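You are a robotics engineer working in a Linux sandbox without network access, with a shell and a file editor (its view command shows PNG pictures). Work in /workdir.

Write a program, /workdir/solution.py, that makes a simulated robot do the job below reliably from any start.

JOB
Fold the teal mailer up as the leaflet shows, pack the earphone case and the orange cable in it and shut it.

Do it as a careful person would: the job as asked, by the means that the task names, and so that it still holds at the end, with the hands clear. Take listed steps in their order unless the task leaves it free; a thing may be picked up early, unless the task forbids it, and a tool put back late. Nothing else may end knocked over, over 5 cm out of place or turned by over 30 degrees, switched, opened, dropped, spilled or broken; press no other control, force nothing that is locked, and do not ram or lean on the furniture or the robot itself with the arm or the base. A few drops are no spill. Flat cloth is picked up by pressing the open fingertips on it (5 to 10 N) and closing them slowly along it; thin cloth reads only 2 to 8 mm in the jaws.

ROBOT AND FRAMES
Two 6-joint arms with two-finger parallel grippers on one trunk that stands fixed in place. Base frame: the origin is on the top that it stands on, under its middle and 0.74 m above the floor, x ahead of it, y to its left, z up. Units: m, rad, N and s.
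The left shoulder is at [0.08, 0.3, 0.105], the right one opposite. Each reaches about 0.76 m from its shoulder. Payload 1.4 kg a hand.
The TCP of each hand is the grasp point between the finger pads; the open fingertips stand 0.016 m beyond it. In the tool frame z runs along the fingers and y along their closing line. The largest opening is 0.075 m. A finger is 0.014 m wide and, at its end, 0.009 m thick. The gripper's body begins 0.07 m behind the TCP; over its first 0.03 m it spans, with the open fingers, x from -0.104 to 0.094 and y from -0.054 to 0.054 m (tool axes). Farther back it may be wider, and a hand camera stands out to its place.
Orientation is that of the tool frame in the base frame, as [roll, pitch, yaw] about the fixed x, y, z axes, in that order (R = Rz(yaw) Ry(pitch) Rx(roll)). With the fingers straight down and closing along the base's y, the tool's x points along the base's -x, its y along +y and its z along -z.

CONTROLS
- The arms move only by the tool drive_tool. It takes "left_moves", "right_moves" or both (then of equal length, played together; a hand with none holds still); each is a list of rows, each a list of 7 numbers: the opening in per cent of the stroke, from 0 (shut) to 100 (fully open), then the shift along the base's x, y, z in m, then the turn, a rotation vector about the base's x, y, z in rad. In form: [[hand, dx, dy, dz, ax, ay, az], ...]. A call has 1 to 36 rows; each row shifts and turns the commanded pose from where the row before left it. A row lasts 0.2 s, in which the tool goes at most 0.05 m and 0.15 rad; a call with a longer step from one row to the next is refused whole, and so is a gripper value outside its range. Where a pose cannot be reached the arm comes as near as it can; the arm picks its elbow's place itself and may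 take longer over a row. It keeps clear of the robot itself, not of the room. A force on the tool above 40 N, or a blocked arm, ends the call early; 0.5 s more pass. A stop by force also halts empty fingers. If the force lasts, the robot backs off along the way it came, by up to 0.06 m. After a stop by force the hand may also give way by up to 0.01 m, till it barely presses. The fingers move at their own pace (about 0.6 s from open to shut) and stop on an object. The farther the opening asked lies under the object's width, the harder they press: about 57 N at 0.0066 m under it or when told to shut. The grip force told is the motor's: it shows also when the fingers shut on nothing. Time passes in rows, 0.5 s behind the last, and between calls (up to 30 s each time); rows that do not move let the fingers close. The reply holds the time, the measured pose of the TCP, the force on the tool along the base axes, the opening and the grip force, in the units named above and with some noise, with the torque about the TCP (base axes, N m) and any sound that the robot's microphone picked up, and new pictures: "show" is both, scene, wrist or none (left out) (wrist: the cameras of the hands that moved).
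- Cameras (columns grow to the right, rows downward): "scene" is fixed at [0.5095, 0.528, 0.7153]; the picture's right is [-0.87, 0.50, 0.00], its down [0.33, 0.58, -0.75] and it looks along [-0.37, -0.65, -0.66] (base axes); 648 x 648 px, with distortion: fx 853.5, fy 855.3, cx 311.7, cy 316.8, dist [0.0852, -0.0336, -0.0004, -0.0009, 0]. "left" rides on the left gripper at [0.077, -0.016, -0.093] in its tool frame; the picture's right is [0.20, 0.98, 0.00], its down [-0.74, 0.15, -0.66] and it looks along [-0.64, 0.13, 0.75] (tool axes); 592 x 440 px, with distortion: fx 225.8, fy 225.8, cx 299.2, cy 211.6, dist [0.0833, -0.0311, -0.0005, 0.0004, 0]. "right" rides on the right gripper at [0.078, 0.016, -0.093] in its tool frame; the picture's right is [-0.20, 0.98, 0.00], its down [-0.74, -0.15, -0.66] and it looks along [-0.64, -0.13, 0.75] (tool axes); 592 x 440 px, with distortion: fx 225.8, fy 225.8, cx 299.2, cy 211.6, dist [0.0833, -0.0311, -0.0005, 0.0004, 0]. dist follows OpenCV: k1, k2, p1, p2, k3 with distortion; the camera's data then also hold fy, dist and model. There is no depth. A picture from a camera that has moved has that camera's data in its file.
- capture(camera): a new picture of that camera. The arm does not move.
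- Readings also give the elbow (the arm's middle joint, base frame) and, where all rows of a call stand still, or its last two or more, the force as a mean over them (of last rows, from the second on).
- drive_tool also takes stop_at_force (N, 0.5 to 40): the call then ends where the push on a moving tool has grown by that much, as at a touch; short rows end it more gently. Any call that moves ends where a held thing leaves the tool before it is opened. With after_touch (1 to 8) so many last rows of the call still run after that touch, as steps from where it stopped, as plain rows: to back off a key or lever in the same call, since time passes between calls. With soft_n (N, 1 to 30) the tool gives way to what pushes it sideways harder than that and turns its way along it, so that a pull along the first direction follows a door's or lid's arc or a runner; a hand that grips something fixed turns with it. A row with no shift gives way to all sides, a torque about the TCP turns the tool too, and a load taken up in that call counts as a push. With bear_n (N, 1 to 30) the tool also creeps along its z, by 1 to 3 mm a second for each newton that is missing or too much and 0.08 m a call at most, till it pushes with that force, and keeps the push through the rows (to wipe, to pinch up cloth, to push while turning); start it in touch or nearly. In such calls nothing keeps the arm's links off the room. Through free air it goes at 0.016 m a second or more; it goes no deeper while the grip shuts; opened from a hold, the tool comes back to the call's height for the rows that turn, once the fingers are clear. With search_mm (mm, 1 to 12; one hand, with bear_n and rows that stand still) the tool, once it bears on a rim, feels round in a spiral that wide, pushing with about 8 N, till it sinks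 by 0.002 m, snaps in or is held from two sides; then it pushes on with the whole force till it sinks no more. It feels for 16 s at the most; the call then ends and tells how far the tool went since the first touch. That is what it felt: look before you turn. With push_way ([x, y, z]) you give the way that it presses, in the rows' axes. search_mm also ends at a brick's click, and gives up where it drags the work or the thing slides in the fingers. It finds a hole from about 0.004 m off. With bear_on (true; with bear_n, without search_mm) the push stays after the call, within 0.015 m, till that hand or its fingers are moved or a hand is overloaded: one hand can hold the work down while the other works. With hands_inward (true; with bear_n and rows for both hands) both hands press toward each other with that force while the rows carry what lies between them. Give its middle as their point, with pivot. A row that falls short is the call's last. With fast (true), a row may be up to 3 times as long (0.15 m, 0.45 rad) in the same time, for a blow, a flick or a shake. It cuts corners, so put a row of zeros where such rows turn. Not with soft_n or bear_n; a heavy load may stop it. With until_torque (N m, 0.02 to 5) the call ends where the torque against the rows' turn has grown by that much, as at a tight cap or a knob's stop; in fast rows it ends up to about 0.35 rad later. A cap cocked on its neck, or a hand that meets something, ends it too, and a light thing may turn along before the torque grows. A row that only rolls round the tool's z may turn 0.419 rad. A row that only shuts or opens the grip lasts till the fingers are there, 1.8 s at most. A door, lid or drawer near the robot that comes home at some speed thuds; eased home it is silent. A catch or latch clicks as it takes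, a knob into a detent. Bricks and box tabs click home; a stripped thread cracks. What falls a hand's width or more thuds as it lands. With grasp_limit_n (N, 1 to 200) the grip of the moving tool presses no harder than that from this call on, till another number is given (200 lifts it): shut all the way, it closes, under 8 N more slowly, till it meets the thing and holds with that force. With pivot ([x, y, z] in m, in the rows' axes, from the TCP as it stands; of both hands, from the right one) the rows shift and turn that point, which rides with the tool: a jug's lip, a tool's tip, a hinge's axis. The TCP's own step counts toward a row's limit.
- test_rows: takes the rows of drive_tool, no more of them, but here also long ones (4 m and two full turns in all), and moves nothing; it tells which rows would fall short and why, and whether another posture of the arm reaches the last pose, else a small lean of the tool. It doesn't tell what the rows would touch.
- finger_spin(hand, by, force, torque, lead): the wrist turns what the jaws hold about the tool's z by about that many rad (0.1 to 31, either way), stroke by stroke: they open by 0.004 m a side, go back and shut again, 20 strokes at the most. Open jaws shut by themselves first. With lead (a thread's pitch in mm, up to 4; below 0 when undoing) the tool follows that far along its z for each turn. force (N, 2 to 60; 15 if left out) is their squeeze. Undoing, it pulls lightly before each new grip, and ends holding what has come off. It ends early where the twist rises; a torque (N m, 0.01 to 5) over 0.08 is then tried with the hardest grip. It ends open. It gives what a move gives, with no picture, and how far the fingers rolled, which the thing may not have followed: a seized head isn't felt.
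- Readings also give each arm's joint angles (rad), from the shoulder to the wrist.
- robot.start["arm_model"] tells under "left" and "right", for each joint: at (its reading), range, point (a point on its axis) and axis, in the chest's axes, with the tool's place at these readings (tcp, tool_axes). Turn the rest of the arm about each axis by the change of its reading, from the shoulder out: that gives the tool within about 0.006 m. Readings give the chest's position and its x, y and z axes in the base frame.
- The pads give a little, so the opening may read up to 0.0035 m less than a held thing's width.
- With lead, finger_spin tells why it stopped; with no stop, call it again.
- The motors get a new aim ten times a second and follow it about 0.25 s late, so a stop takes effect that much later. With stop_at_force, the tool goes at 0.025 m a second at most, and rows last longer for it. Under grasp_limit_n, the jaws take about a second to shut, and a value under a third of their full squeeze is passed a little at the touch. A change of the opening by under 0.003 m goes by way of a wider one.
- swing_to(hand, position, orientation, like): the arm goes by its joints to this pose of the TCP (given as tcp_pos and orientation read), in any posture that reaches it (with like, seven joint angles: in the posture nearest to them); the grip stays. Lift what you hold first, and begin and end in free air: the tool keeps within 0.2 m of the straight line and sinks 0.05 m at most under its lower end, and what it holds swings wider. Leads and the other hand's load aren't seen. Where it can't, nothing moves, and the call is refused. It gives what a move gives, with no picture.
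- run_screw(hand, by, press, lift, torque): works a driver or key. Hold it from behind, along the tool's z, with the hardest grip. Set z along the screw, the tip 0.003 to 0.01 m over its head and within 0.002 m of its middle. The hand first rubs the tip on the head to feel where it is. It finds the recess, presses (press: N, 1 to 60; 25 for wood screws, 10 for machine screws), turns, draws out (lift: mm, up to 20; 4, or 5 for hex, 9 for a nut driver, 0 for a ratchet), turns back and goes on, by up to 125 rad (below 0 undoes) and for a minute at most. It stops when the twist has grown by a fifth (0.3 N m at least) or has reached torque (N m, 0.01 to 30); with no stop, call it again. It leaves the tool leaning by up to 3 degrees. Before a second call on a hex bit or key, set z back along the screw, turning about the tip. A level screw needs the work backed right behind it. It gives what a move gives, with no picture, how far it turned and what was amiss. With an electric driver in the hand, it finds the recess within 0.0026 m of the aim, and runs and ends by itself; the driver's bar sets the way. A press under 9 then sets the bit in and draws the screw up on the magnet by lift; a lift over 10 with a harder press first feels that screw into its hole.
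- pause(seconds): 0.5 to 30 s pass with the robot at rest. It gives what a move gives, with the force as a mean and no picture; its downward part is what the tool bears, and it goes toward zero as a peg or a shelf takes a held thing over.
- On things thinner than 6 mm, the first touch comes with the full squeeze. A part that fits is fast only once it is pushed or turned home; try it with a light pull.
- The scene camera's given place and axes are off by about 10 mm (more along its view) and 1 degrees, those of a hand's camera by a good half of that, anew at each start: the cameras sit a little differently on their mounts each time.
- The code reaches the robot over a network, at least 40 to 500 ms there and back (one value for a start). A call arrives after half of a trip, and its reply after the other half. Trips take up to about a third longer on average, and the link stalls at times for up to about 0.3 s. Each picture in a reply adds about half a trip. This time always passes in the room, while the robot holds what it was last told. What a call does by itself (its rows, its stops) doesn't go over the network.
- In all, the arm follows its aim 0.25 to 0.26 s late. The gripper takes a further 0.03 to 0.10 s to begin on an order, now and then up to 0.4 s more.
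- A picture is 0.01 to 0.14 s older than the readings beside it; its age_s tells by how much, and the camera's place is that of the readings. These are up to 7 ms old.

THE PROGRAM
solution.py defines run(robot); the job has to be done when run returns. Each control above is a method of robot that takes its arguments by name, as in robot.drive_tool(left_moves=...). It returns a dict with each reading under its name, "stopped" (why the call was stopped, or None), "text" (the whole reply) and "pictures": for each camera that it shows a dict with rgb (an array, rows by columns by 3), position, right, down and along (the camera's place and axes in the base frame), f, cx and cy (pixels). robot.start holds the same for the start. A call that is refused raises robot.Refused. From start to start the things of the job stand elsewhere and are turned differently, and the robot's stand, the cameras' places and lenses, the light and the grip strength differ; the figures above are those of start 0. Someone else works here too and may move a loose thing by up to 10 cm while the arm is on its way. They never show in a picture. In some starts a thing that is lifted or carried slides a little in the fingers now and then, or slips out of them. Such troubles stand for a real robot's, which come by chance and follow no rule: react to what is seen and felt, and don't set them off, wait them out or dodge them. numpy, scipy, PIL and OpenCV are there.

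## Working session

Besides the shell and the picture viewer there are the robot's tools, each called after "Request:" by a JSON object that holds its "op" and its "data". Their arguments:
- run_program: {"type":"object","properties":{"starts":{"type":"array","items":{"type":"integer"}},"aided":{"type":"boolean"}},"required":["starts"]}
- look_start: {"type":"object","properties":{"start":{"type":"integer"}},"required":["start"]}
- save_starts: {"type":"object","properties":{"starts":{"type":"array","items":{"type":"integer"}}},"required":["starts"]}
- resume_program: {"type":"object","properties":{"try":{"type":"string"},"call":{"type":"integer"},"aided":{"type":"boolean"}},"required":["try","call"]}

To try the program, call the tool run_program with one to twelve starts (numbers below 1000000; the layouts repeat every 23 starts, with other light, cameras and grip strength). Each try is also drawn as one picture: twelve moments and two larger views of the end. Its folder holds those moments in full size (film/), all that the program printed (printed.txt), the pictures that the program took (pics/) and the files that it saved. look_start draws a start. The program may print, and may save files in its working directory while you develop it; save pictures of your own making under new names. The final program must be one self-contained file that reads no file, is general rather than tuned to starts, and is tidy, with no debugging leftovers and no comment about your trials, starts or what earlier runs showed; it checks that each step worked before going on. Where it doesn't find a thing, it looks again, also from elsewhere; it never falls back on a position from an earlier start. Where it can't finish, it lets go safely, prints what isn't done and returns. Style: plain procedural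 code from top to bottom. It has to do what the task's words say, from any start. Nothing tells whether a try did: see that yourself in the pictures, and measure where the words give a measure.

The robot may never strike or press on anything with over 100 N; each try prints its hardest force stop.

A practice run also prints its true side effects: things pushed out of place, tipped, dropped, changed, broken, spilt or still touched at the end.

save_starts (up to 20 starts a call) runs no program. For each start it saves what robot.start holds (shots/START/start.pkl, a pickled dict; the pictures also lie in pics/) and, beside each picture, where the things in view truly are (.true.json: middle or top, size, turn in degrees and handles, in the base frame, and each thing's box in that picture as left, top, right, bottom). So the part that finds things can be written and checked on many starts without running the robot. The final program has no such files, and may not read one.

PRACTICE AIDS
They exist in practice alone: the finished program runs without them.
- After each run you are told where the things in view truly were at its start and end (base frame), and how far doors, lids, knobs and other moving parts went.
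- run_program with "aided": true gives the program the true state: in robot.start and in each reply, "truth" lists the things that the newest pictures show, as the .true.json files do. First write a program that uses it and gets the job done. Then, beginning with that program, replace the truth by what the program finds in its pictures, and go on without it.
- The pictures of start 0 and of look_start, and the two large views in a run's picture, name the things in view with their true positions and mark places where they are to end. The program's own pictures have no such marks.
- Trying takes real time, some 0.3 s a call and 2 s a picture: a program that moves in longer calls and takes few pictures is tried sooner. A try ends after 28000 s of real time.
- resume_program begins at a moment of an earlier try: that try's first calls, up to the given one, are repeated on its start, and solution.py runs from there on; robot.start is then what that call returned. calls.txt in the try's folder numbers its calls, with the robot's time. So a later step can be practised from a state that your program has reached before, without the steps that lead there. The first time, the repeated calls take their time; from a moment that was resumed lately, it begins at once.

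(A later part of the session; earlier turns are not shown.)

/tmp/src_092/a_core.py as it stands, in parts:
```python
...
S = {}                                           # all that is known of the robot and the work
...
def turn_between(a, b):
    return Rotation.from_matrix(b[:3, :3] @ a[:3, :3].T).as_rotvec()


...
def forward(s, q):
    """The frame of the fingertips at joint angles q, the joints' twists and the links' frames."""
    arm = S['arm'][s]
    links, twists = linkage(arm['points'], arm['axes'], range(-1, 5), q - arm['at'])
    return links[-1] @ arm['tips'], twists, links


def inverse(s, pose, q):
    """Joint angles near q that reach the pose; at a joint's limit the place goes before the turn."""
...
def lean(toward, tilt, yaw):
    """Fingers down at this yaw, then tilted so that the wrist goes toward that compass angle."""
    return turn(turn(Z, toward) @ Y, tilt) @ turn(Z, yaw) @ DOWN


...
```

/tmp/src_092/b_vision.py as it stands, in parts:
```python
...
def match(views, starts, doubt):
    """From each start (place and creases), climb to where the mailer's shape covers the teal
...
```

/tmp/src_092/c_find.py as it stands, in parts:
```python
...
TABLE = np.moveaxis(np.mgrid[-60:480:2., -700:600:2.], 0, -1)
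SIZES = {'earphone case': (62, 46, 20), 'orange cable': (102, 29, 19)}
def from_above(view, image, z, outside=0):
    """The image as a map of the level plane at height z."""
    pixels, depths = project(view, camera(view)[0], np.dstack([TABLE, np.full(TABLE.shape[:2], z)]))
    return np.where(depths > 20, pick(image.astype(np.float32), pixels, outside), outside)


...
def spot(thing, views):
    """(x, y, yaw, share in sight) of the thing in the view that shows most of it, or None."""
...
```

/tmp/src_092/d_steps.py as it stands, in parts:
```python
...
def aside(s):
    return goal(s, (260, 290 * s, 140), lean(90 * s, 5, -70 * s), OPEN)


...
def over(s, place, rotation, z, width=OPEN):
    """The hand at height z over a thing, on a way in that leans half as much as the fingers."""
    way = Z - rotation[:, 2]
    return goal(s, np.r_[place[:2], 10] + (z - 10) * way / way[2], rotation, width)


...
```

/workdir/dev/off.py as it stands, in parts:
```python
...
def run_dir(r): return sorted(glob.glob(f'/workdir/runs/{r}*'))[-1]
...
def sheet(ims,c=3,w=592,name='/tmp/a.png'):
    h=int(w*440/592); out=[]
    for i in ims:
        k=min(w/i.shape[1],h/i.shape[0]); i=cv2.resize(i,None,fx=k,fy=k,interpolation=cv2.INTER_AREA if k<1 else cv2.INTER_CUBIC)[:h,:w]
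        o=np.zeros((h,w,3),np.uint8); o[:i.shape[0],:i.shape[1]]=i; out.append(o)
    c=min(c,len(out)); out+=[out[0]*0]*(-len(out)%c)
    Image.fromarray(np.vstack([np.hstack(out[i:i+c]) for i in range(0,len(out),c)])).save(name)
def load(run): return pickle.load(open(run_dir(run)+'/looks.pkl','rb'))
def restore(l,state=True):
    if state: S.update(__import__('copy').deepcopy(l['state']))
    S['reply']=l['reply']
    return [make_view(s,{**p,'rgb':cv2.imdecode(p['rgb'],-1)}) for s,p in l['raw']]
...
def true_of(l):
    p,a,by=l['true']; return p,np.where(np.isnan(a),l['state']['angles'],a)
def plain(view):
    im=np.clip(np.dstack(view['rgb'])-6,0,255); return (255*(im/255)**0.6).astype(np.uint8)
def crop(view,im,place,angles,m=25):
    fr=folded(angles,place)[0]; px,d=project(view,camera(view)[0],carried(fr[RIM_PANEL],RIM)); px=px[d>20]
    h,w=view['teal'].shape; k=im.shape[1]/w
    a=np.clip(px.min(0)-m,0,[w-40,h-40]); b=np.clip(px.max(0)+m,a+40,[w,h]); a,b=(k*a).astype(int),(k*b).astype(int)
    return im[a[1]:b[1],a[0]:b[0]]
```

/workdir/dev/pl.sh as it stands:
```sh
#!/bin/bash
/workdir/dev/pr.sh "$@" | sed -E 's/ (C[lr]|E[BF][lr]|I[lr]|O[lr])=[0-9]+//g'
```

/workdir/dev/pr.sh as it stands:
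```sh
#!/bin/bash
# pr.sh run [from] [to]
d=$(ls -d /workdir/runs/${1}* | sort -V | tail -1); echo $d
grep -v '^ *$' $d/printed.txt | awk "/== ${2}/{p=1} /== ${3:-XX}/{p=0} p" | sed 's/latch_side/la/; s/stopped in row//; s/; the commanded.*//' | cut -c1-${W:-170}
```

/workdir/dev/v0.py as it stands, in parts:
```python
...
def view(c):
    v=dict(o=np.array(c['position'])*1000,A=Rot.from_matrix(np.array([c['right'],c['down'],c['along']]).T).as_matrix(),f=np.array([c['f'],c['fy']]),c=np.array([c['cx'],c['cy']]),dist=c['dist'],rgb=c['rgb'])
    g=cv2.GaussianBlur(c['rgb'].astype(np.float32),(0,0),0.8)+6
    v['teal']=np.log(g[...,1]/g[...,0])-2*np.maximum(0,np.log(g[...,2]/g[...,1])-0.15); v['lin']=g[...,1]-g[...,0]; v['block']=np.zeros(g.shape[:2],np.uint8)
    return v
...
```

```bash
cd /workdir; cat > /tmp/jump.py <<'E'
import re,glob,sys,numpy as np
for f in sorted(sum((glob.glob(f'runs/{x}*/printed.txt') for x in sys.argv[1].split(',')),[])):
    last=None
    for l in open(f):
        m=re.match(r'\[(\d+)\] (\S+) .*\| (-?\d+),(-?\d+),(-?\d+) ',l)
        if not m or 'LOOK' in l: continue
        p=np.array(list(map(int,m.groups()[2:])))
        if last is not None and not m[2].startswith(('carry','latch_side')) and (np.hypot(*(p-last)[:2])>14 or abs(p[2]-last[2])>7): print(f.split('/')[1],m[1],m[2],last,p)
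        last=p
E
python3 /tmp/jump.py 08,09 | grep -v "092_start5[12]" | grep -v "^088.*\(withdraw\|raise_side\|gather\|press_side\)" | head -70
```

```text
080_start3 329 shut_lid:8 [325   1 -10] [364  -6 -19]
080_start3 331 shut_lid:11 [364  -6 -19] [414  -1  -3]
080_start3 332 shut_lid:11 [414  -1  -3] [298  26 -73]
081_start3 299 bend_tuck:7 [301 -13   3] [290 -27  -5]
083_start3 336 release_wing:4 [323  13   9] [361  16   2]
083_start3 342 shut_lid:13 [361  16   2] [393  16   0]
083_start3 347 shut_lid:13 [393  16   0] [428  17   0]
083_start3 378 shut_lid:19 [435  21   5] [444  41   4]
083_start3 379 shut_lid:20 [444  41   4] [433  54  13]
085_start3 360 shut_lid:15 [316   9   3] [294  14   7]
085_start3 365 shut_lid:15 [294  14   7] [256  22  11]
085_start3 370 shut_lid:15 [256  22  11] [231  25  12]
086_start3 366 shut_lid:13 [302  10   2] [320  13   0]
087_start23 176 raise_side:24 [295  22  13] [297   5  15]
087_start24 93 grip_front:3 [347  36   2] [346  66   4]
087_start24 386 shut_lid:10 [313   7   4] [299   6   3]
087_start30 53 drag:13 [341  24  -1] [348   7  -5]
087_start35 60 drag:11 [336  28   1] [331  42   4]
087_start35 62 drag:13 [331  44   4] [337  60   8]
087_start35 73 drag:11 [337  60   8] [336  78   8]
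087_start35 100 drag:11 [337  88   8] [335 106   8]
087_start35 102 drag:13 [336 105   8] [337 121   9]
087_start35 113 drag:11 [337 121   9] [337 136   9]
087_start35 115 drag:13 [337 129   7] [339 144   9]
087_start35 128 drag:13 [336  73  -6] [343  95   0]
087_start35 139 drag:11 [343  95   0] [339 109   1]
087_start35 141 drag:13 [332  79  -4] [341  97   2]
087_start43 400 shut_lid:10 [307   1   1] [321   0   1]
087_start43 405 shut_lid:10 [312   2   2] [298   3   1]
088_start42 23 pick_up:5 [ 257 -153  -21] [ 232 -157  -23]
092_start25 120 fold_back_ear:7 [344   2   3] [374 -33   6]
092_start25 127 fold_back_ear:10 [375 -37   7] [357  -2   0]
092_start25 129 fold_front_ear:9 [350  -8   0] [351 -27  -1]
092_start25 132 fold_front_ear:12 [356 -30  -2] [343  -8   1]
092_start41 195 fold_back_ear:7 [333   1   3] [367 -30   7]
092_start41 201 fold_back_ear:10 [369 -36   9] [347  -5   0]
092_start42 23 pick_up:5 [ 257 -153  -21] [ 232 -157  -23]
092_start42 76 raise_back:28 [328  27   0] [342  28   6]
092_start42 86 raise_front:11 [342  27   6] [324  27  -4]
092_start57 184 fold_back_ear:7 [332   4   1] [362 -30   5]
092_start57 191 fold_back_ear:10 [363 -37   7] [346   0  -1]
092_start60 116 fold_back_ear:7 [340   4   2] [372 -29   6]
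092_start60 123 fold_back_ear:10 [374 -36   8] [353  -1   0]
092_start67 106 grip_front:3 [342  29   2] [241  26  31]
092_start67 120 grip_front:3 [240  25  30] [247 112  33]
092_start67 126 withdraw:16 [247 112  33] [265 115  43]
092_start68 422 shut_lid:10 [310   0   0] [292   2   0]
```

```bash
cd /workdir; cat > /tmp/v.py <<'E'
exec(open('/workdir/dev/off.py').read())
L=load(sys.argv[1]); ims=[]
for n in map(int,sys.argv[2].split(',')):
    l=min(L,key=lambda l:abs(l['n']-n)); print(l['n'],l['tag'])
    v=restore(l)
    p,a=true_of(l)
    for w in v:
        im=plain(w)
        ims.append(crop(w,im,p,a,60) if w['side']==0 else im)
sheet(ims)
E
python3 /tmp/v.py 092_start52 183,191
```

```text
183 make_way:14
191 raise_side:17
```

View /tmp/a.png

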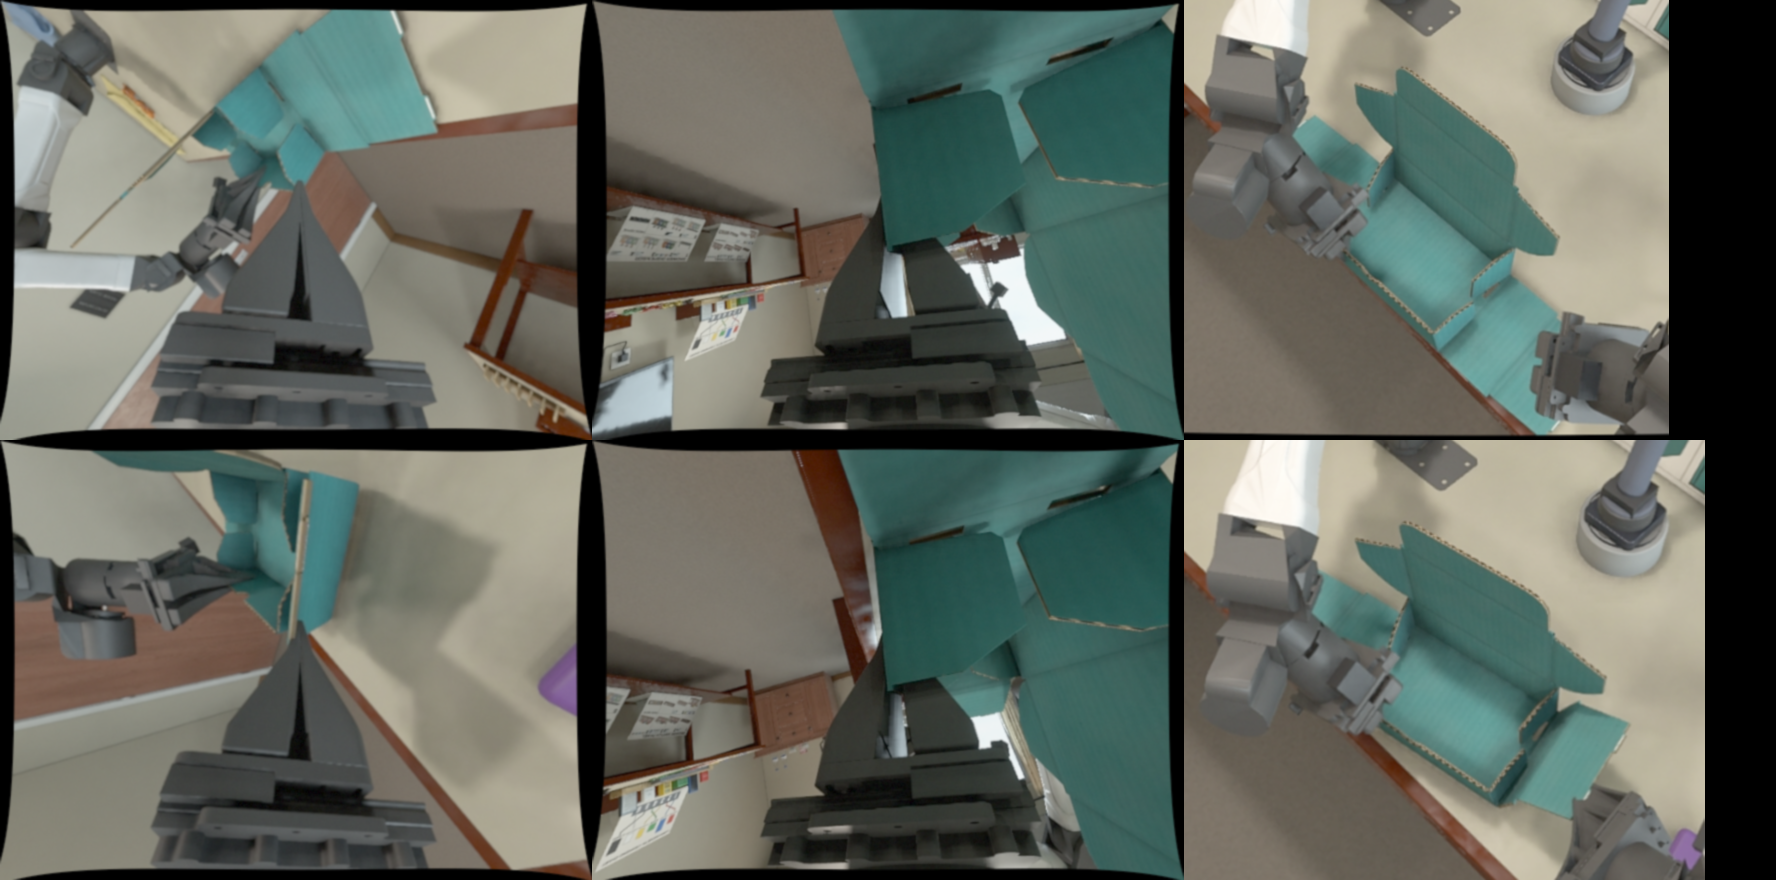

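```bash
cd /workdir; for s in 25 60; do W=190 dev/pr.sh 092_start$s earsL earsR | head -24; done; grep -h "fold_back_ear:5" runs/092*/printed.txt | cut -c1-120
```

```text
/workdir/runs/092_start25
== earsL 108 t208
[109] grip_front:3 r(57,-44,22) e(-1,-1,0) w2 | 353,24,6 tilt1 B=93 F=86
[113] LOOK grip_front:5 353,24,6 B=93 EBr=-35 EFl=-22 EFr=-18 F=86 Wr=9 || off 0,0,0  [0.87]
[114] carry:6 l(8,197,99) e(-2,-1,-1) w0 r(58,-47,23) e(3,3,1) w2 | 343,2,3 tilt1 
[118] LOOK fold_ears:5 343,2,3 B=92 EBr=-35 EFl=-22 EFr=-18 F=87 Wr=9 || off -1,-1,0  [0.77]
[119] fold_back_ear:5 l(-109,123,16) e(-1,0,-2) w0 | 344,2,3 tilt1 EBl=-45
[120] fold_back_ear:7 l(-67,132,7) e(-18,25,-13) w0 | 374,-33,6 tilt2 B=97 EBl=0 F=96 Ol=2
[121] push_home:4 l(-66,133,7) e(4,36,-13) w0 | 375,-35,7 tilt2 B=94
[122] push_home:4 l(-67,134,7) e(3,35,-13) w0 | 375,-36,7 tilt2 
[123] push_home:4 l(-67,133,7) e(2,35,-12) w0 | 375,-36,7 tilt2 
[124] push_home:4 l(-68,133,7) e(2,34,-13) w0 | 375,-36,7 tilt2 
[125] push_home:4 l(-68,133,7) e(1,34,-12) w0 | 375,-37,7 tilt3 
[127] fold_back_ear:10 l(-45,162,47) e(-2,0,-3) w0 | 357,-2,0 tilt4 B=88 EBl=-11 F=84 Ol=0
[128] fold_front_ear:8 l(92,138,38) e(7,-3,16) w0 | 350,-8,0 tilt4 EFl=-32 F=89
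[129] fold_front_ear:9 l(51,142,32) e(44,43,8) w0 | 351,-27,-1 tilt26 B=75 Cl=3 EFl=7 F=110 Wl=-2
[130] push_home:4 l(47,142,28) e(38,49,5) w0 | 356,-30,-2 tilt33 B=68 Cl=4 F=116 Ol=-2
[132] fold_front_ear:12 l(7,139,35) e(-3,-1,-5) w0 | 343,-8,1 tilt1 B=76 Cl=1 EBr=-34 EFl=-1 F=86 Ol=1
[133] fold_front_ear:13 l(6,169,96) e(-3,0,-4) w0 | 343,-8,1  
[134] release_front:1 r(43,-122,96) e(0,0,-4) w30 | 342,-6,2  B=79
[135] fold_ears:11 l(17,173,124) e(-1,0,-1) w75 r(24,-159,122) e(0,-2,-3) w75 | 342,-6,2  
[139] LOOK fold_ears:12 342,-6,2 B=79 EBl=-11 EBr=-33 EFr=-18 F=85 Wr=9 || off -1,0,1  [0.88]
Trouble in folding in the left ears: an ear still stands out
[140] withdraw:16 l(16,187,208) e(-1,-2,-4) w75 | 342,-6,2  
/workdir/runs/092_start60
== earsL 104 t238
[105] grip_front:3 r(61,-45,25) e(0,0,3) w2 | 348,23,5  B=93 F=86
[109] LOOK grip_front:5 348,23,5 B=93 EBr=-36 EFl=-28 EFr=-24 F=86 Wr=11 || off 1,-1,0  [0.87]
[110] carry:6 l(12,196,101) e(-1,0,1) w0 r(61,-47,25) e(5,4,3) w2 | 340,4,3 tilt3 F=89
[114] LOOK fold_ears:5 340,4,2 B=93 EBr=-36 EFl=-28 EFr=-24 F=89 Wr=11 || off -1,-1,1  [0.73]
[115] fold_back_ear:5 l(-110,123,20) e(-1,1,2) w0 | 340,4,2 tilt3 EBl=-44
[116] fold_back_ear:7 l(-67,132,6) e(-16,28,-13) w0 | 372,-29,6 tilt2 B=99 EBl=0 F=96 Ol=2
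[117] push_home:4 l(-67,132,6) e(3,35,-13) w0 | 373,-33,7 tilt2 B=96
[118] push_home:4 l(-68,133,6) e(2,35,-14) w0 | 373,-34,7 tilt2 F=97
[119] push_home:4 l(-68,133,6) e(3,35,-14) w0 | 373,-34,7 tilt2 
[120] push_home:4 l(-71,131,7) e(0,32,-13) w0 | 373,-35,7 tilt2 EBl=-2
[121] push_home:4 l(-75,132,7) e(-6,30,-13) w0 | 374,-36,8 tilt2 B=97 EBl=-8
[123] fold_back_ear:10 l(-45,161,48) e(-4,-1,-2) w0 | 353,-1,0 tilt3 B=95 EBl=-22 F=86 Or=2
[124] fold_front_ear:8 l(87,139,30) e(2,0,8) w0 | 348,-4,0 tilt1 
[125] fold_front_ear:9 l(25,73,33) e(10,-6,9) w0 | 342,-6,0 tilt1 EFl=-22
[126] push_home:4 l(27,66,28) e(4,-4,4) w0 | 342,-6,0 tilt1 
[128] fold_front_ear:12 l(3,138,37) e(-4,-1,-3) w0 | 341,-6,0  
[129] fold_front_ear:13 l(1,168,97) e(-5,-2,-3) w0 | 341,-6,0  
[130] release_front:1 r(45,-124,98) e(3,-1,-2) w30 | 338,-4,2  B=92 Ol=0
[131] fold_ears:11 l(17,171,126) e(-3,-1,1) w75 r(25,-159,122) e(2,-1,-3) w75 | 338,-4,2  
[135] LOOK fold_ears:12 338,-4,2 B=92 EBl=-22 EBr=-36 EFl=-22 EFr=-24 F=87 Wr=11 || off 1,-1,0 EFl=192 [0.85]
Trouble in folding in the left ears: an ear still stands out
[136] withdraw:16 l(13,188,211) e(-3,-1,-3) w75 | 338,-4,2  
[119] fold_back_ear:5 l(-109,123,16) e(-1,0,-2) w0 | 344,2,3 tilt1 EBl=-45
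[164] fold_back_ear:5 l(-107,124,18) e(1,0,0) w0 | 344,-4,2  
[191] fold_back_ear:5 r(-107,-127,17) e(0,-2,-1) w0 | 339,-2,-2  B=82 EBr=-38
[194] fold_back_ear:5 l(-106,128,17) e(-1,3,-1) w0 | 333,1,3 tilt5 EBl=-36
[238] fold_back_ear:5 l(-107,131,14) e(-1,2,-4) w0 | 337,-5,3  B=92 EBl=-32
[266] fold_back_ear:5 r(-104,-126,15) e(2,0,-3) w0 | 332,0,-2  B=82 EBr=-41
[116] fold_back_ear:5 l(-105,126,18) e(4,3,0) w0 | 332,3,2 tilt1 EBl=-34
[143] fold_back_ear:5 r(-107,-127,18) e(1,-2,0) w0 | 329,3,-1  B=82 EBr=-37
[116] fold_back_ear:5 l(-109,126,18) e(-1,2,0) w0 | 334,2,2 tilt1 EBl=-39
[143] fold_back_ear:5 r(-110,-129,17) e(-1,-2,-1) w0 | 333,2,-1  B=82 EBr=-36
[115] fold_back_ear:5 l(-108,125,18) e(-1,2,0) w0 | 343,3,2 tilt2 EBl=-37
[142] fold_back_ear:5 r(-107,-124,16) e(0,0,-2) w0 | 341,3,-1  B=82 EBr=-40
[118] fold_back_ear:5 l(-109,124,19) e(-1,0,1) w0 | 341,3,2  EBl=-44
[145] fold_back_ear:5 r(-106,-126,17) e(1,0,-1) w0 | 340,-1,-1  B=82 EBr=-39
[183] fold_back_ear:5 l(-109,124,17) e(-1,2,-1) w0 | 332,4,1 tilt1 EBl=-43
[228] fold_back_ear:5 l(-106,124,18) e(1,0,0) w0 | 329,-2,1  
[286] fold_back_ear:5 r(-108,-128,16) e(-2,0,-2) w0 | 331,4,-3  B=83 EBr=-39
[118] fold_back_ear:5 l(-108,122,19) e(0,0,1) w0 | 352,4,1 tilt1 EBl=-42
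[145] fold_back_ear:5 r(-104,-129,19) e(1,-2,1) w0 | 350,3,-3  B=82 EBr=-37
[115] fold_back_ear:5 l(-110,123,20) e(-1,1,2) w0 | 340,4,2 tilt3 EBl=-44
[160] fold_back_ear:5 l(-113,131,20) e(-5,2,2) w0 | 341,-7,2  EBl=-32
[217] fold_back_ear:5 r(-106,-126,16) e(0,-1,-2) w0 | 336,-1,-2  B=81 EBr=-37
[180] fold_back_ear:5 l(-102,125,18) e(4,1,0) w0 | 332,0,1  EBl=-40
[211] fold_back_ear:5 r(-108,-126,16) e(-1,-1,-2) w0 | 330,1,-2  B=81 EBr=-42
[120] fold_back_ear:5 l(-107,125,20) e(0,2,2) w0 | 343,3,2  EBl=-38
[147] fold_back_ear:5 r(-108,-127,18) e(-1,-1,0) w0 | 341,4,-2  B=82 EBr=-39
```

```bash
cd /workdir; cat > /tmp/t1.py <<'E'
exec(open('/workdir/dev/off.py').read())
snaps=pickle.load(open(run_dir('092_start60')+'/snaps.pkl','rb'))
S.update(snaps['cable'][1])
print(np.degrees(S['arm'][-1]['limits']).round(), np.degrees(S['arm'][1]['limits']).round(), S['arm'][-1]['points'], S['errors'][-1])
seen=np.array([210,-437,8.,1]); s=-1
q=inverse(s,aside(s)[s][0],S['posture'][s])
for tilt in (0,12,25,38):
    r=lean(8,tilt,8)
    for z in (70,4):
        p=over(s,seen,r,z)[s][0]; q=inverse(s,p,q); t=forward(s,q)[0]
        print(tilt,z,np.degrees(q).round(),np.linalg.norm(t[:3,3]-p[:3,3]).round(1),np.degrees(np.linalg.norm(turn_between(t,p))).round(1))
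E
python3 /tmp/t1.py; W=190 dev/pr.sh 092_start60 cable | head -8; grep -h "SPOT orange" runs/092_start{25,41,54,56,57,59,68}/printed.txt | awk 'NR%4==1' | head -20
```

```text
[[-148.  173.]
 [ -88.  118.]
 [   2.  175.]
 [ -88.   88.]
 [   2.  178.]
 [-118.  118.]] [[-148.  173.]
 [ -88.  118.]
 [   2.  175.]
 [ -88.   88.]
 [   2.  178.]
 [-118.  118.]] [[  60.1 -300.1   64.2]
 [  69.4 -317.8  105.1]
 [ 114.2 -402.8  351. ]
 [ 231.6 -625.9  358.4]
 [ 250.6 -662.   285.1]
 [ 232.3 -627.7  249.1]] [ 1.1 -0.2  0.6 -2.4 -1.4 -3.2  3.2  1.4  3.2 -0.2  0.4 -0.3]
0 70 [-34.  -8. 120.  67.  90. -42.] 0.0 0.0
0 4 [-34.  -3. 132.  51.  90. -42.] 0.0 0.0
12 70 [-28.   3. 113.  73.  97. -35.] 0.0 0.0
12 4 [-29.   7. 125.  58.  97. -36.] 0.0 0.0
25 70 [-23.  15. 105.  81. 103. -29.] 0.0 0.0
25 4 [-24.  19. 117.  66. 103. -30.] 0.0 0.0
38 70 [-19.  21. 102.  84. 107. -24.] 1.0 6.9
38 4 [-22.  31. 109.  74. 108. -24.] 0.0 0.0
/workdir/runs/092_start60
== cable 383 t803
   SPOT orange cable None ('218,-436,9', -171)
[384] find:10 l(-52,288,142) e(-3,-1,2) w75 r(-31,-290,137) e(0,1,-3) w75 | 300,0,-2  
   SPOT orange cable [-22.  347.  180.    0.5] ('218,-436,9', -171)
[389] fetch:3 l(-52,288,142) e(-3,-1,2) w75 r(-31,-290,137) e(0,1,-3) w75 | 300,0,-2  
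   SPOT orange cable [-22.  347.  180.    0.5] ('218,-436,9', -171)
Trouble in packing the orange cable: no grip is in reach
   SPOT orange cable None ('179,-433,9', -164)
   SPOT orange cable [ 179.6 -433.6   14.     0.6] ('179,-433,9', -164)
   SPOT orange cable [ 204.  -430.   180.     0.3] ('188,-434,9', -181)
   SPOT orange cable [280.  -12.   90.    0.6] ('277,-15,12', -92)
   SPOT orange cable [ 144.4 -422.2   23.7    0.6] ('145,-425,9', -155)
   SPOT orange cable [243.  347.  180.    0.3] ('189,-421,9', -147)
   SPOT orange cable [ 191.3 -423.6   30.7    0.6] ('189,-421,9', -147)
   SPOT orange cable [ 155.6 -444.6   23.2    0.6] ('151,-444,9', -158)
   SPOT orange cable [251.  349.  180.    0.3] ('203,-424,9', -176)
   SPOT orange cable [277.9  -8.9  88.3   0.7] ('276,-11,12', -92)
   SPOT orange cable [ 163.8 -424.7  147.5    0.5] ('158,-427,9', 148)
```

```bash
cd /workdir; W=200 dev/pl.sh 092_start54 lid | tail -32 | head -16; W=200 dev/pl.sh 092_start56 case cable | head -30
```

```text
[436] withdraw:19 r(17,-209,211) e(0,1,0) w75 | 305,6,0  
[437] withdraw:20 l(-43,285,141) e(1,1,1) w75 r(-47,-295,140) e(-1,1,0) w75 | 305,6,0  
[442] regroup:7 l(19,167,124) e(-1,4,-1) w75 r(21,-166,127) e(0,0,2) w75 | 305,6,0  
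[446] LOOK regroup:8 305,6,0 B=86 F=84 L=96 T=83 Wl=103 Wr=103 || off 1,0,0 L=12 Wl=-19 Wr=-19 [0.79]
[447] settle:7 l(22,164,126) e(2,0,1) w75 | 305,6,0  
[448] settle:7 l(18,164,125) e(-2,0,0) w75 | 305,6,0  
[449] settle:7 r(21,-166,125) e(0,0,0) w75 | 305,6,0  
[450] settle:7 r(22,-168,124) e(0,-2,-1) w75 | 305,6,0  
Trouble in shutting the lid: the lid does not stand open
[451] withdraw:16 l(18,178,210) e(0,-2,-3) w75 | 305,6,0  
[452] withdraw:16 r(20,-182,210) e(-2,3,-2) w75 | 305,6,0  
[453] withdraw:19 l(19,209,211) e(1,-1,0) w75 | 305,6,0  
[454] withdraw:19 r(20,-209,212) e(0,1,1) w75 | 305,6,0  
[455] withdraw:20 l(-43,284,140) e(0,-1,0) w75 r(-47,-296,141) e(0,0,1) w75 | 305,6,0  
[460] regroup:7 l(19,165,124) e(-1,1,-1) w75 r(20,-169,124) e(-2,-3,-1) w75 | 305,6,0  
[464] LOOK regroup:8 305,6,0 B=86 F=84 L=96 T=83 Wl=103 Wr=103 || off 1,0,0 L=11 Wl=-20 Wr=-15 [0.79]
/workdir/runs/092_start56
== case 288 t637
   SPOT earphone case None ('232,294,10', 100)
[289] find:10 l(-47,286,141) e(4,-4,1) w75 r(-28,-286,139) e(3,4,-1) w75 | 301,-1,-2  
   SPOT earphone case [233.5 297.  100.3   0.9] ('232,294,10', 100)
[294] fetch:3 l(-47,286,141) e(4,-4,1) w75 r(-29,-286,138) e(2,4,-2) w75 | 301,-1,-2  
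   SPOT earphone case [233.5 297.  100.3   0.9] ('232,294,10', 100)
[296] pick_up:5 l(-78,295,71) e(0,-1,1) w75 | 301,-1,-2  
   SPOT earphone case [232.2 296.8 100.    0.9] ('232,294,10', 100)
[299] pick_up:12 l(-72,295,15) e(7,-1,11) w74 | 301,-1,-2  
[300] pick_up:13 l(-66,298,16) e(13,2,12) w0 | 301,-1,-2  
[301] pick_up:14 l(-77,297,70) e(1,1,0) w0 | 301,-1,-2  
Trouble in packing the earphone case: the earphone case is not in the hand
[302] withdraw:20 l(-49,289,139) e(2,-1,-1) w75 r(-29,-288,138) e(1,2,-2) w75 | 301,-1,-2  
[307] regroup:7 l(17,168,126) e(-2,3,1) w75 r(22,-166,124) e(0,-1,-1) w75 | 301,-1,-2  
[311] LOOK regroup:8 301,-1,-2 B=86 F=85 Wr=2 || off 0,0,1 Cl=-8 [0.82]
   SPOT earphone case None ('266,275,10', 100)
[312] find:10 l(-49,286,141) e(2,-4,1) w75 r(-27,-287,139) e(4,3,-1) w75 | 301,-1,-2  
   SPOT earphone case [266.8 277.8 101.3   0.9] ('266,275,10', 100)
[317] fetch:3 l(-49,286,141) e(2,-4,1) w75 r(-27,-287,139) e(4,3,-1) w75 | 301,-1,-2  
   SPOT earphone case [266.8 277.8 101.3   0.9] ('266,275,10', 100)
[319] pick_up:5 l(-42,276,73) e(1,-2,3) w75 | 301,-1,-2  
   SPOT earphone case [266.9 277.1 100.3   0.9] ('266,275,10', 100)
[322] pick_up:12 l(-44,275,6) e(0,-2,2) w75 | 301,-1,-2  
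[323] pick_up:13 l(-43,277,6) e(0,0,2) w45 | 301,-1,-2  
[324] pick_up:14 l(-43,277,68) e(0,0,-2) w45 | 301,-1,-2  
[325] fetch:6 l(-2,249,74) e(0,-1,-1) w45 r(23,-164,124) e(1,0,-1) w75 | 301,-1,-2  
[329] LOOK fetch:7 301,-1,-2 B=86 F=85 Wr=2 || off 0,1,1 Cl=-8 [0.88]
[330] fetch:9 l(6,25,91) e(2,-2,1) w45 r(-29,-288,139) e(1,2,-1) w75 | 301,-1,-2  
[331] pack:15 l(5,31,88) e(-1,-2,-2) w45 | 301,-1,-2  
```

```bash
cd /workdir; grep -h "LOOK shut_lid" runs/092*/printed.txt runs/087*/printed.txt | grep -v "shut_lid:11" | sed -E 's/ (C[lr]|E[BF][lr]|I[lr]|O[lr])=[0-9]+//g' | cut -c1-160; cat > /tmp/v2.py <<'E'
exec(open('/workdir/dev/off.py').read())
L=load('092_start60'); l=min(L,key=lambda l:abs(l['n']-389)); v=restore(l); ims=[plain(w) for w in v]
for w in v:
    print(w['side'],spot('orange cable',[w]))
    red,green,blue=w['rgb']; warm, yellow = np.log(red / green), np.log(green / blue)
    c=(warm > 0.33) & (yellow > 0.45) & (yellow > 0.7 * warm); im=plain(w); im[c]=[0,0,255]; ims.append(im)
sheet(ims)
E
python3 /tmp/v2.py
```

```text
[492] LOOK shut_lid:18 321,9,3 B=89 F=85 L=89 T=92 Wl=92 Wr=104 [0.79]
[555] LOOK shut_lid:18 306,2,1 B=87 F=85 L=90 T=96 Wl=100 Wr=104 [0.77]
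[432] LOOK shut_lid:18 305,6,0 B=86 F=84 L=96 T=83 Wl=103 Wr=103 || off 1,0,0 Wr=-23 [0.81]
[462] LOOK shut_lid:18 304,4,0 B=87 F=84 L=95 T=84 Wl=103 Wr=103 || off 0,0,0 Cl=-9 [0.74]
[586] LOOK shut_lid:18 294,6,0 B=88 F=85 L=89 T=84 Wl=96 Wr=100 [0.79]
[449] LOOK shut_lid:18 300,3,-2 B=88 F=85 L=89 T=88 Wl=96 Wr=100 [0.75]
[439] LOOK shut_lid:18 290,1,0 B=90 F=85 L=92 T=87 Wl=103 Wr=103 || off 0,0,0  [0.77]
[404] LOOK shut_lid:18 298,8,1 B=89 F=85 L=88 T=85 Wl=104 Wr=104 [0.86]
[415] LOOK shut_lid:18 313,3,0 B=86 F=85 L=91 T=92 Wl=100 Wr=100 [0.85]
[419] LOOK shut_lid:18 301,9,3 B=88 F=84 L=94 T=85 Wl=103 || off 0,1,-1  [0.78]
[448] LOOK shut_lid:18 303,7,-2 B=86 F=85 L=91 T=84 Wl=104 Wr=96 [0.79]
[542] LOOK shut_lid:18 306,6,1 B=87 F=84 L=95 T=84 Wl=103 Wr=103 || off 1,1,0 Cl=-10 T=12 Wr=9 [0.84]
[401] LOOK shut_lid:18 317,-9,-4 B=85 F=85 L=91 T=84 Wl=92 Wr=100 [0.8]
[417] LOOK shut_lid:18 312,5,1 B=88 F=86 L=89 T=83 Wl=92 Wr=96 [0.88]
[423] LOOK shut_lid:18 301,3,0 B=86 F=84 L=96 T=83 Wl=103 Wr=103 || off 0,0,0  [0.76]
1 None
-1 None
0 [-22.  347.  180.    0.5]
```

View /tmp/a.png

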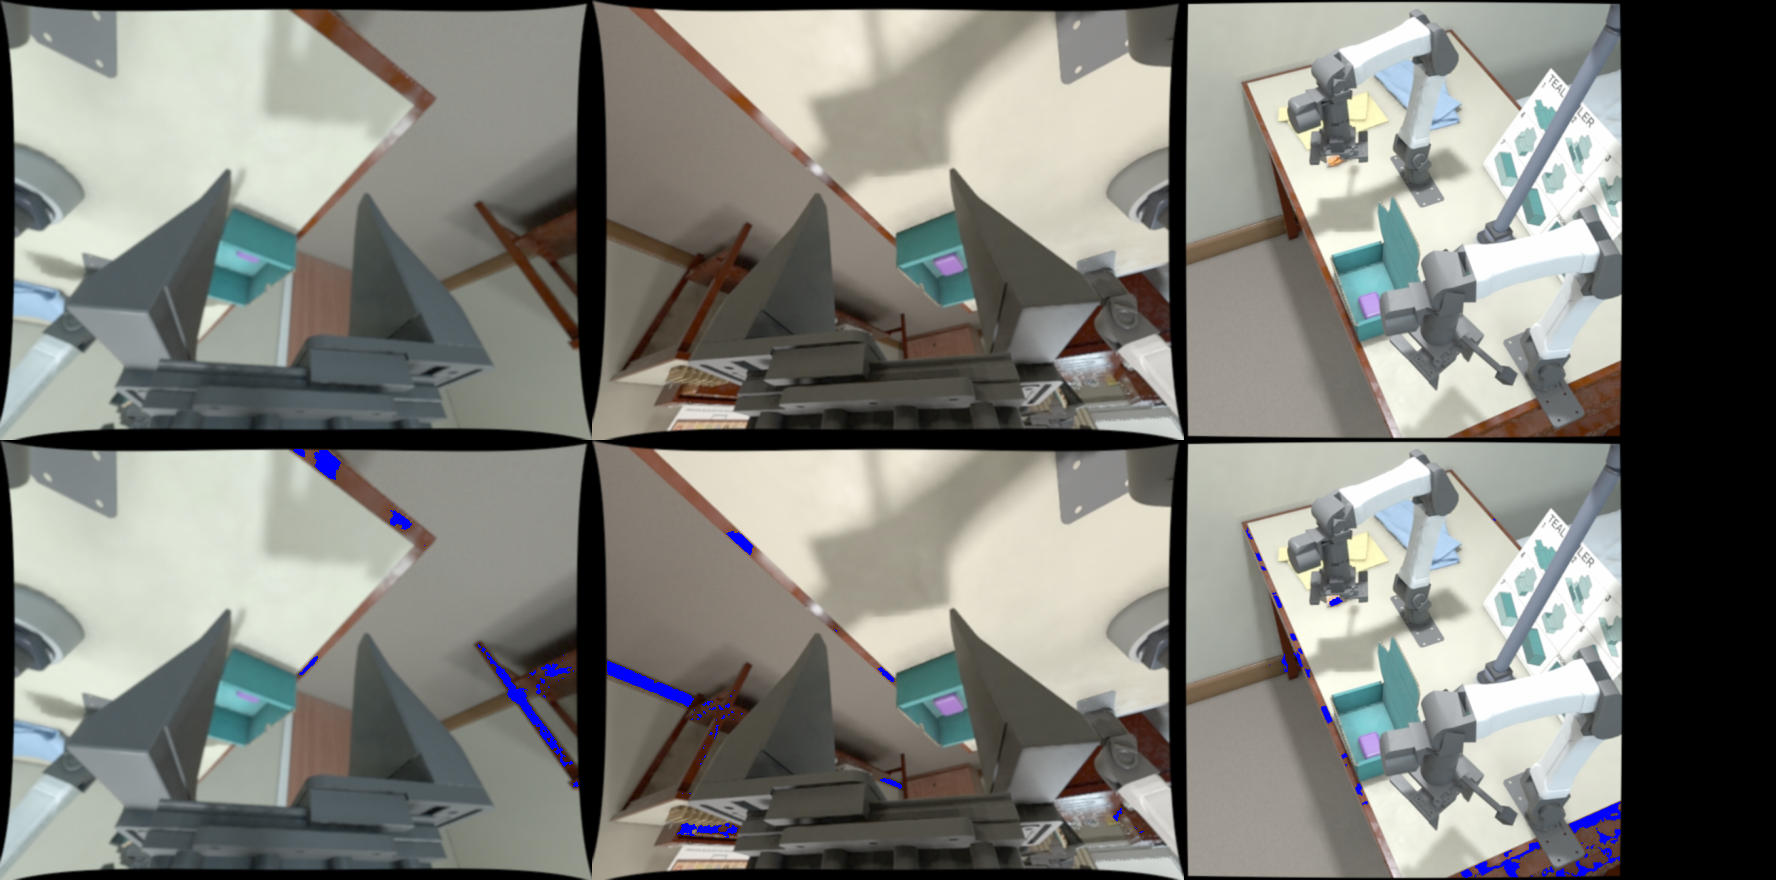

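```bash
cd /workdir; sed -n 1,75p src/b_vision.py; ls shots | head -40 | tr '\n' ' '; cat dev/truth.py
```

```text
# ---------------------------------------------------------------- pictures

def sample_blank():
    """A map of the flat blank (2 cells a mm), points along the panels' rims and points on them."""
    chart = np.full((840, 940), -1, np.int8)
    rim = []
    for k, (_, _, _, outline) in enumerate(PANELS.values()):
        corners = np.array(outline, float)
        cv2.fillPoly(chart, [np.round(16 * (corners[:, ::-1] + [235, 295])).astype(np.int32)], k, shift=3)
        sense = np.sign(cv2.contourArea(corners.astype(np.float32), True))
        for a, b in zip(corners, np.roll(corners, -1, 0)):
            length = np.linalg.norm(b - a)
            count = max(1, int(length / 4))
            outward = sense * np.array([b[1] - a[1], a[0] - b[0]]) / length
            rim += [(k, *(a + (b - a) * (i + 0.5) / count), 0, *outward, 0) for i in range(count)]
    cells = np.mgrid[10:840:28, 8:940:28].reshape(2, -1).T
    cells = cells[chart[tuple(cells.T)] >= 0]
    rim = np.array(rim)
    return (chart, rim[:, 0].astype(int), rim[:, 1:4], rim[:, 4:],
            chart[tuple(cells.T)], np.c_[cells / 2 - [295, 235], np.full(len(cells), CARD / 2)])


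CHART, RIM_PANEL, RIM, RIM_OUTWARD, SPOT_PANEL, SPOTS = sample_blank()
CUT = CHART[tuple(np.round(2 * ((RIM + 2 * RIM_OUTWARD)[:, :2] + [295, 235])).astype(int).T)] < 0
FOLLOWS = np.eye(len(KEYS), dtype=bool)          # [a, b]: panel a moves with the crease of b
for _child, _parent in enumerate(PARENTS[1:], 1):
    FOLLOWS[_child] |= FOLLOWS[_parent]
CORNERS = np.array([(*corner, CARD / 2) for panel in PANELS.values() for corner in panel[3]])
CORNER_PANEL = np.repeat(range(len(KEYS)), [len(panel[3]) for panel in PANELS.values()])
CUBE = np.array([(x, y, z) for x in (-1, 1) for y in (-1, 1) for z in (-1, 1)])


def make_view(s, picture):
    """A picture without its distortion, with colour maps and the readings that go with it."""
    lens = np.array([[picture['f'], 0, picture['cx']], [0, picture.get('fy', picture['f']), picture['cy']], [0, 0, 1]])
    rgb = cv2.undistort(picture['rgb'], lens, np.array(picture.get('dist', np.zeros(5)), float))
    red, green, blue = cv2.split(cv2.GaussianBlur(rgb.astype(np.float32), (0, 0), 0.7) + 6)
    axes = Rotation.from_matrix(np.c_[picture['right'], picture['down'], picture['along']]).as_matrix()
    view = dict(side=s, lens=lens, camera=frame(axes, 1000 * np.array(picture['position'])), rgb=(red, green, blue),
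                teal=np.log(green / red) - 2 * np.maximum(0, np.log(blue / green) - 0.15),
                joints={h: read_joints(h) for h in (1, -1)}, widths={h: read_width(h) for h in (1, -1)})
    view['hidden'] = robot_mask(view) | cv2.dilate(np.uint8(rgb.max(2) == 0), np.ones((7, 7)))
    return view


def take(*sides):
    """New views from these cameras, once the arms have come to rest."""
    wait(0.5)
    return [make_view(s, S['robot'].capture(camera=NAME[s])['pictures'][NAME[s]]) for s in sides]


def camera(view, errors=None, slack=0):
    """The camera's true frame, and how it moves with each joint's error and with those of its mount."""
    s = view['side']
    errors = S['errors'][s] if errors is None else errors
    pose = view['camera'] @ frame(Rotation.from_rotvec(np.radians(errors[9:])).as_matrix(), errors[6:9])
    twists = np.zeros((6, 6))
    if s:
        tips, twists, _ = forward(s, view['joints'][s] + np.radians(errors[:6] + slack))
        pose = tips @ np.linalg.inv(forward(s, view['joints'][s])[0]) @ pose
    axes = pose[:3, :3].T
    return pose, np.r_[np.radians(twists), np.c_[axes, 0 * axes], np.radians(np.c_[np.cross(pose[:3, 3], axes), axes])]


def project(view, pose, points):
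    """The pixels of points, and their depths."""
    seen = (points - pose[:3, 3]) @ pose[:3, :3] @ view['lens'].T
    return seen[..., :2] / np.maximum(seen[..., 2:], 1), seen[..., 2]


def pick(image, pixels, outside=0):
    """The image's values at these pixels."""
    if not pixels.size:
0 1 10 11 12 13 14 15 16 17 18 19 2 20 21 22 3 4 5 6 7 8 9 
TRUE_KEYS={'front wall':('front',0),'back wall':('back',0),'lid':('lid',0),'tuck flap':('tuck',0)}
for _a,_s in (('right',1),('left',-1)):
    TRUE_KEYS.update({f'{_a} front ear':('front ear',_s),f'{_a} back ear':('back ear',_s),f'{_a} outer wall':('outer',_s),f'{_a} wall top':('top',_s),f'{_a} inner wall':('inner',_s),f'{_a} lid wing':('wing',_s)})
SHORT=[{'bottom':'_','front':'F','back':'B','lid':'L','tuck':'T','front ear':'EF','back ear':'EB','outer':'O','top':'C','inner':'I','wing':'W'}[n]+{0:'',1:'l',-1:'r'}[s] for n,s in KEYS]
def true_state(things):
    things=things['things'] if isinstance(things,dict) else things
    by={t['name']:t for t in things}; m=by.get('teal mailer'); ang=np.full(len(KEYS),np.nan); ang[0]=0
    part={TRUE_KEYS[n[12:]]:t for n,t in by.items() if n[12:] in TRUE_KEYS}
    for k,t in part.items(): ang[KEYS.index(k)]=t['now']
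    if not m: return None,ang,by
    for w,sg in (('front',1),('back',-1)):
        for s in (1,-1):
            if (w,0) not in part and (w+' ear',s) in part:
                a=turn(Z,90-m['yaw'])@part[w+' ear',s]['axis']; a=a*np.sign(a[2]+1e-9); x=np.degrees(np.arctan2(a[2],a[0]*sg)); ang[index(w)]=0 if a[2]==0 else x-180*(x>150)
    return np.array([m['centre'][0]*1000,m['centre'][1]*1000,(m['yaw']-90.+180)%360-180]),ang,by
def show_angles(a,least=1.5): return ' '.join(f'{n}={x:.0f}' for n,x in sorted(zip(SHORT,a)) if abs(x)>=least)
```

```bash
cd /workdir; cat > /tmp/c1.py <<'E'
import os; os.environ['OMP_NUM_THREADS']=os.environ['OPENBLAS_NUM_THREADS']='1'
exec(open('/workdir/dev/off.py').read()); cv2.setNumThreads(1)
import multiprocessing as mp
def blobs(view):
    length,width,height=SIZES['orange cable']
    red, green, blue = view['rgb']
    warm, yellow = np.log(red / green), np.log(green / blue)
    coloured = (warm > 0.33) & (yellow > 0.45) & (yellow > 0.7 * warm)
    layers = [cv2.morphologyEx(np.uint8(from_above(view, coloured, z) > 0.5), cv2.MORPH_CLOSE, np.ones((6, 6))) for z in (0.3 * height, 0.75 * height)]
    ground = cv2.morphologyEx(layers[0] & layers[1] & (TABLE[..., 0] < S['edge']), cv2.MORPH_OPEN, np.ones((3, 3)))
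    count, labels = cv2.connectedComponents(ground)
    G=from_above(view,green,10); R=from_above(view,red,10); ref=np.percentile(red,90); out=[]
    for label in range(1, count):
        m=labels==label; cells = TABLE[m]; share=4*len(cells)/(length*width)
        if share>0.1: out.append((cells.mean(0),share,np.percentile(R[m],75)/ref,np.percentile(G[m],75)/ref))
    return out
def one(r):
    out=[]
    for l in pickle.load(open(r+'/looks.pkl','rb')):
        if not l['tag'].startswith(('find','pick_up','pack','fetch','regroup')) or 'edge' not in l['state']: continue
        t=l['true'][2].get('orange cable')
        for v in restore(l):
            for c,sh,R,G in blobs(v): out.append((r[-11:],l['n'],v['side'],c,sh,R,G,t and np.hypot(*(c-1000*np.array(t['centre'][:2])))))
    return out
runs=sorted(glob.glob('/workdir/runs/087*')+glob.glob('/workdir/runs/092*'))
with mp.Pool(2) as P: R=sum(P.map(one,runs,1),[])
good=[x for x in R if x[7] is not None and x[7]<55]; bad=[x for x in R if x[3][1]>320 or (x[7] is not None and x[7]>=70)]
np.set_printoptions(precision=2)
for n,g in (('good',good),('bad',bad)):
    print(n,len(g),np.percentile([x[5] for x in g],[0,2,10,50,90,98,100]),np.percentile([x[6] for x in g],[0,2,10,50,90,98,100]))
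for x in sorted(good,key=lambda x:x[5])[:6]+sorted(bad,key=lambda x:-x[5])[:8]: print(x[:3],x[3],'%.2f %.2f %.2f'%x[4:7],x[7])
E
time python3 /tmp/c1.py
```

```text
good 237 [0.48 0.64 0.76 0.98 1.33 1.87 2.23] [0.27 0.36 0.43 0.57 0.78 1.09 1.34]
bad 492 [0.16 0.2  0.24 0.38 0.46 0.57 0.95] [0.07 0.09 0.13 0.19 0.24 0.36 0.55]
('087_start39', 315, -1) [ 235.48 -435.15] 0.70 0.48 0.27 8.006612405346281
('092_start59', 333, -1) [ 203.8 -426.2] 0.71 0.57 0.33 7.8899179968429465
('087_start39', 310, 0) [ 241.33 -430.33] 0.56 0.60 0.33 15.372542492464518
('087_start39', 310, -1) [ 235.01 -435.98] 0.67 0.61 0.36 7.2923072163027065
('087_start38', 294, -1) [ 252.98 -265.23] 0.61 0.64 0.36 3.011185730932701
('087_start38', 264, -1) [ 252.85 -265.18] 0.61 0.64 0.36 3.0647579198747374
('092_start42', 102, 0) [  65.8  -440.89] 0.11 0.95 0.55 70.46825893084143
('092_start54', 338, 1) [ 284.01 -539.32] 1.28 0.72 0.47 287.38036059253176
('087_start26', 320, 1) [ 283.63 -546.61] 1.38 0.66 0.41 301.1089665097435
('092_start41', 462, 1) [ 281.14 -600.87] 0.24 0.62 0.37 356.3918650137958
('087_start24', 307, 1) [ 297.92 -494.51] 0.78 0.61 0.39 249.5429292084825
('092_start25', 384, 1) [ 296.56 -556.16] 0.92 0.60 0.37 309.1897976683295
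('092_start68', 344, 1) [ 286.76 -530.44] 0.64 0.60 0.38 283.5873927654382
('087_start27', 324, 1) [ 287.16 -535.83] 1.20 0.60 0.37 285.8284873717879
real	0m34.947s
user	0m53.257s
sys	0m6.300s
```

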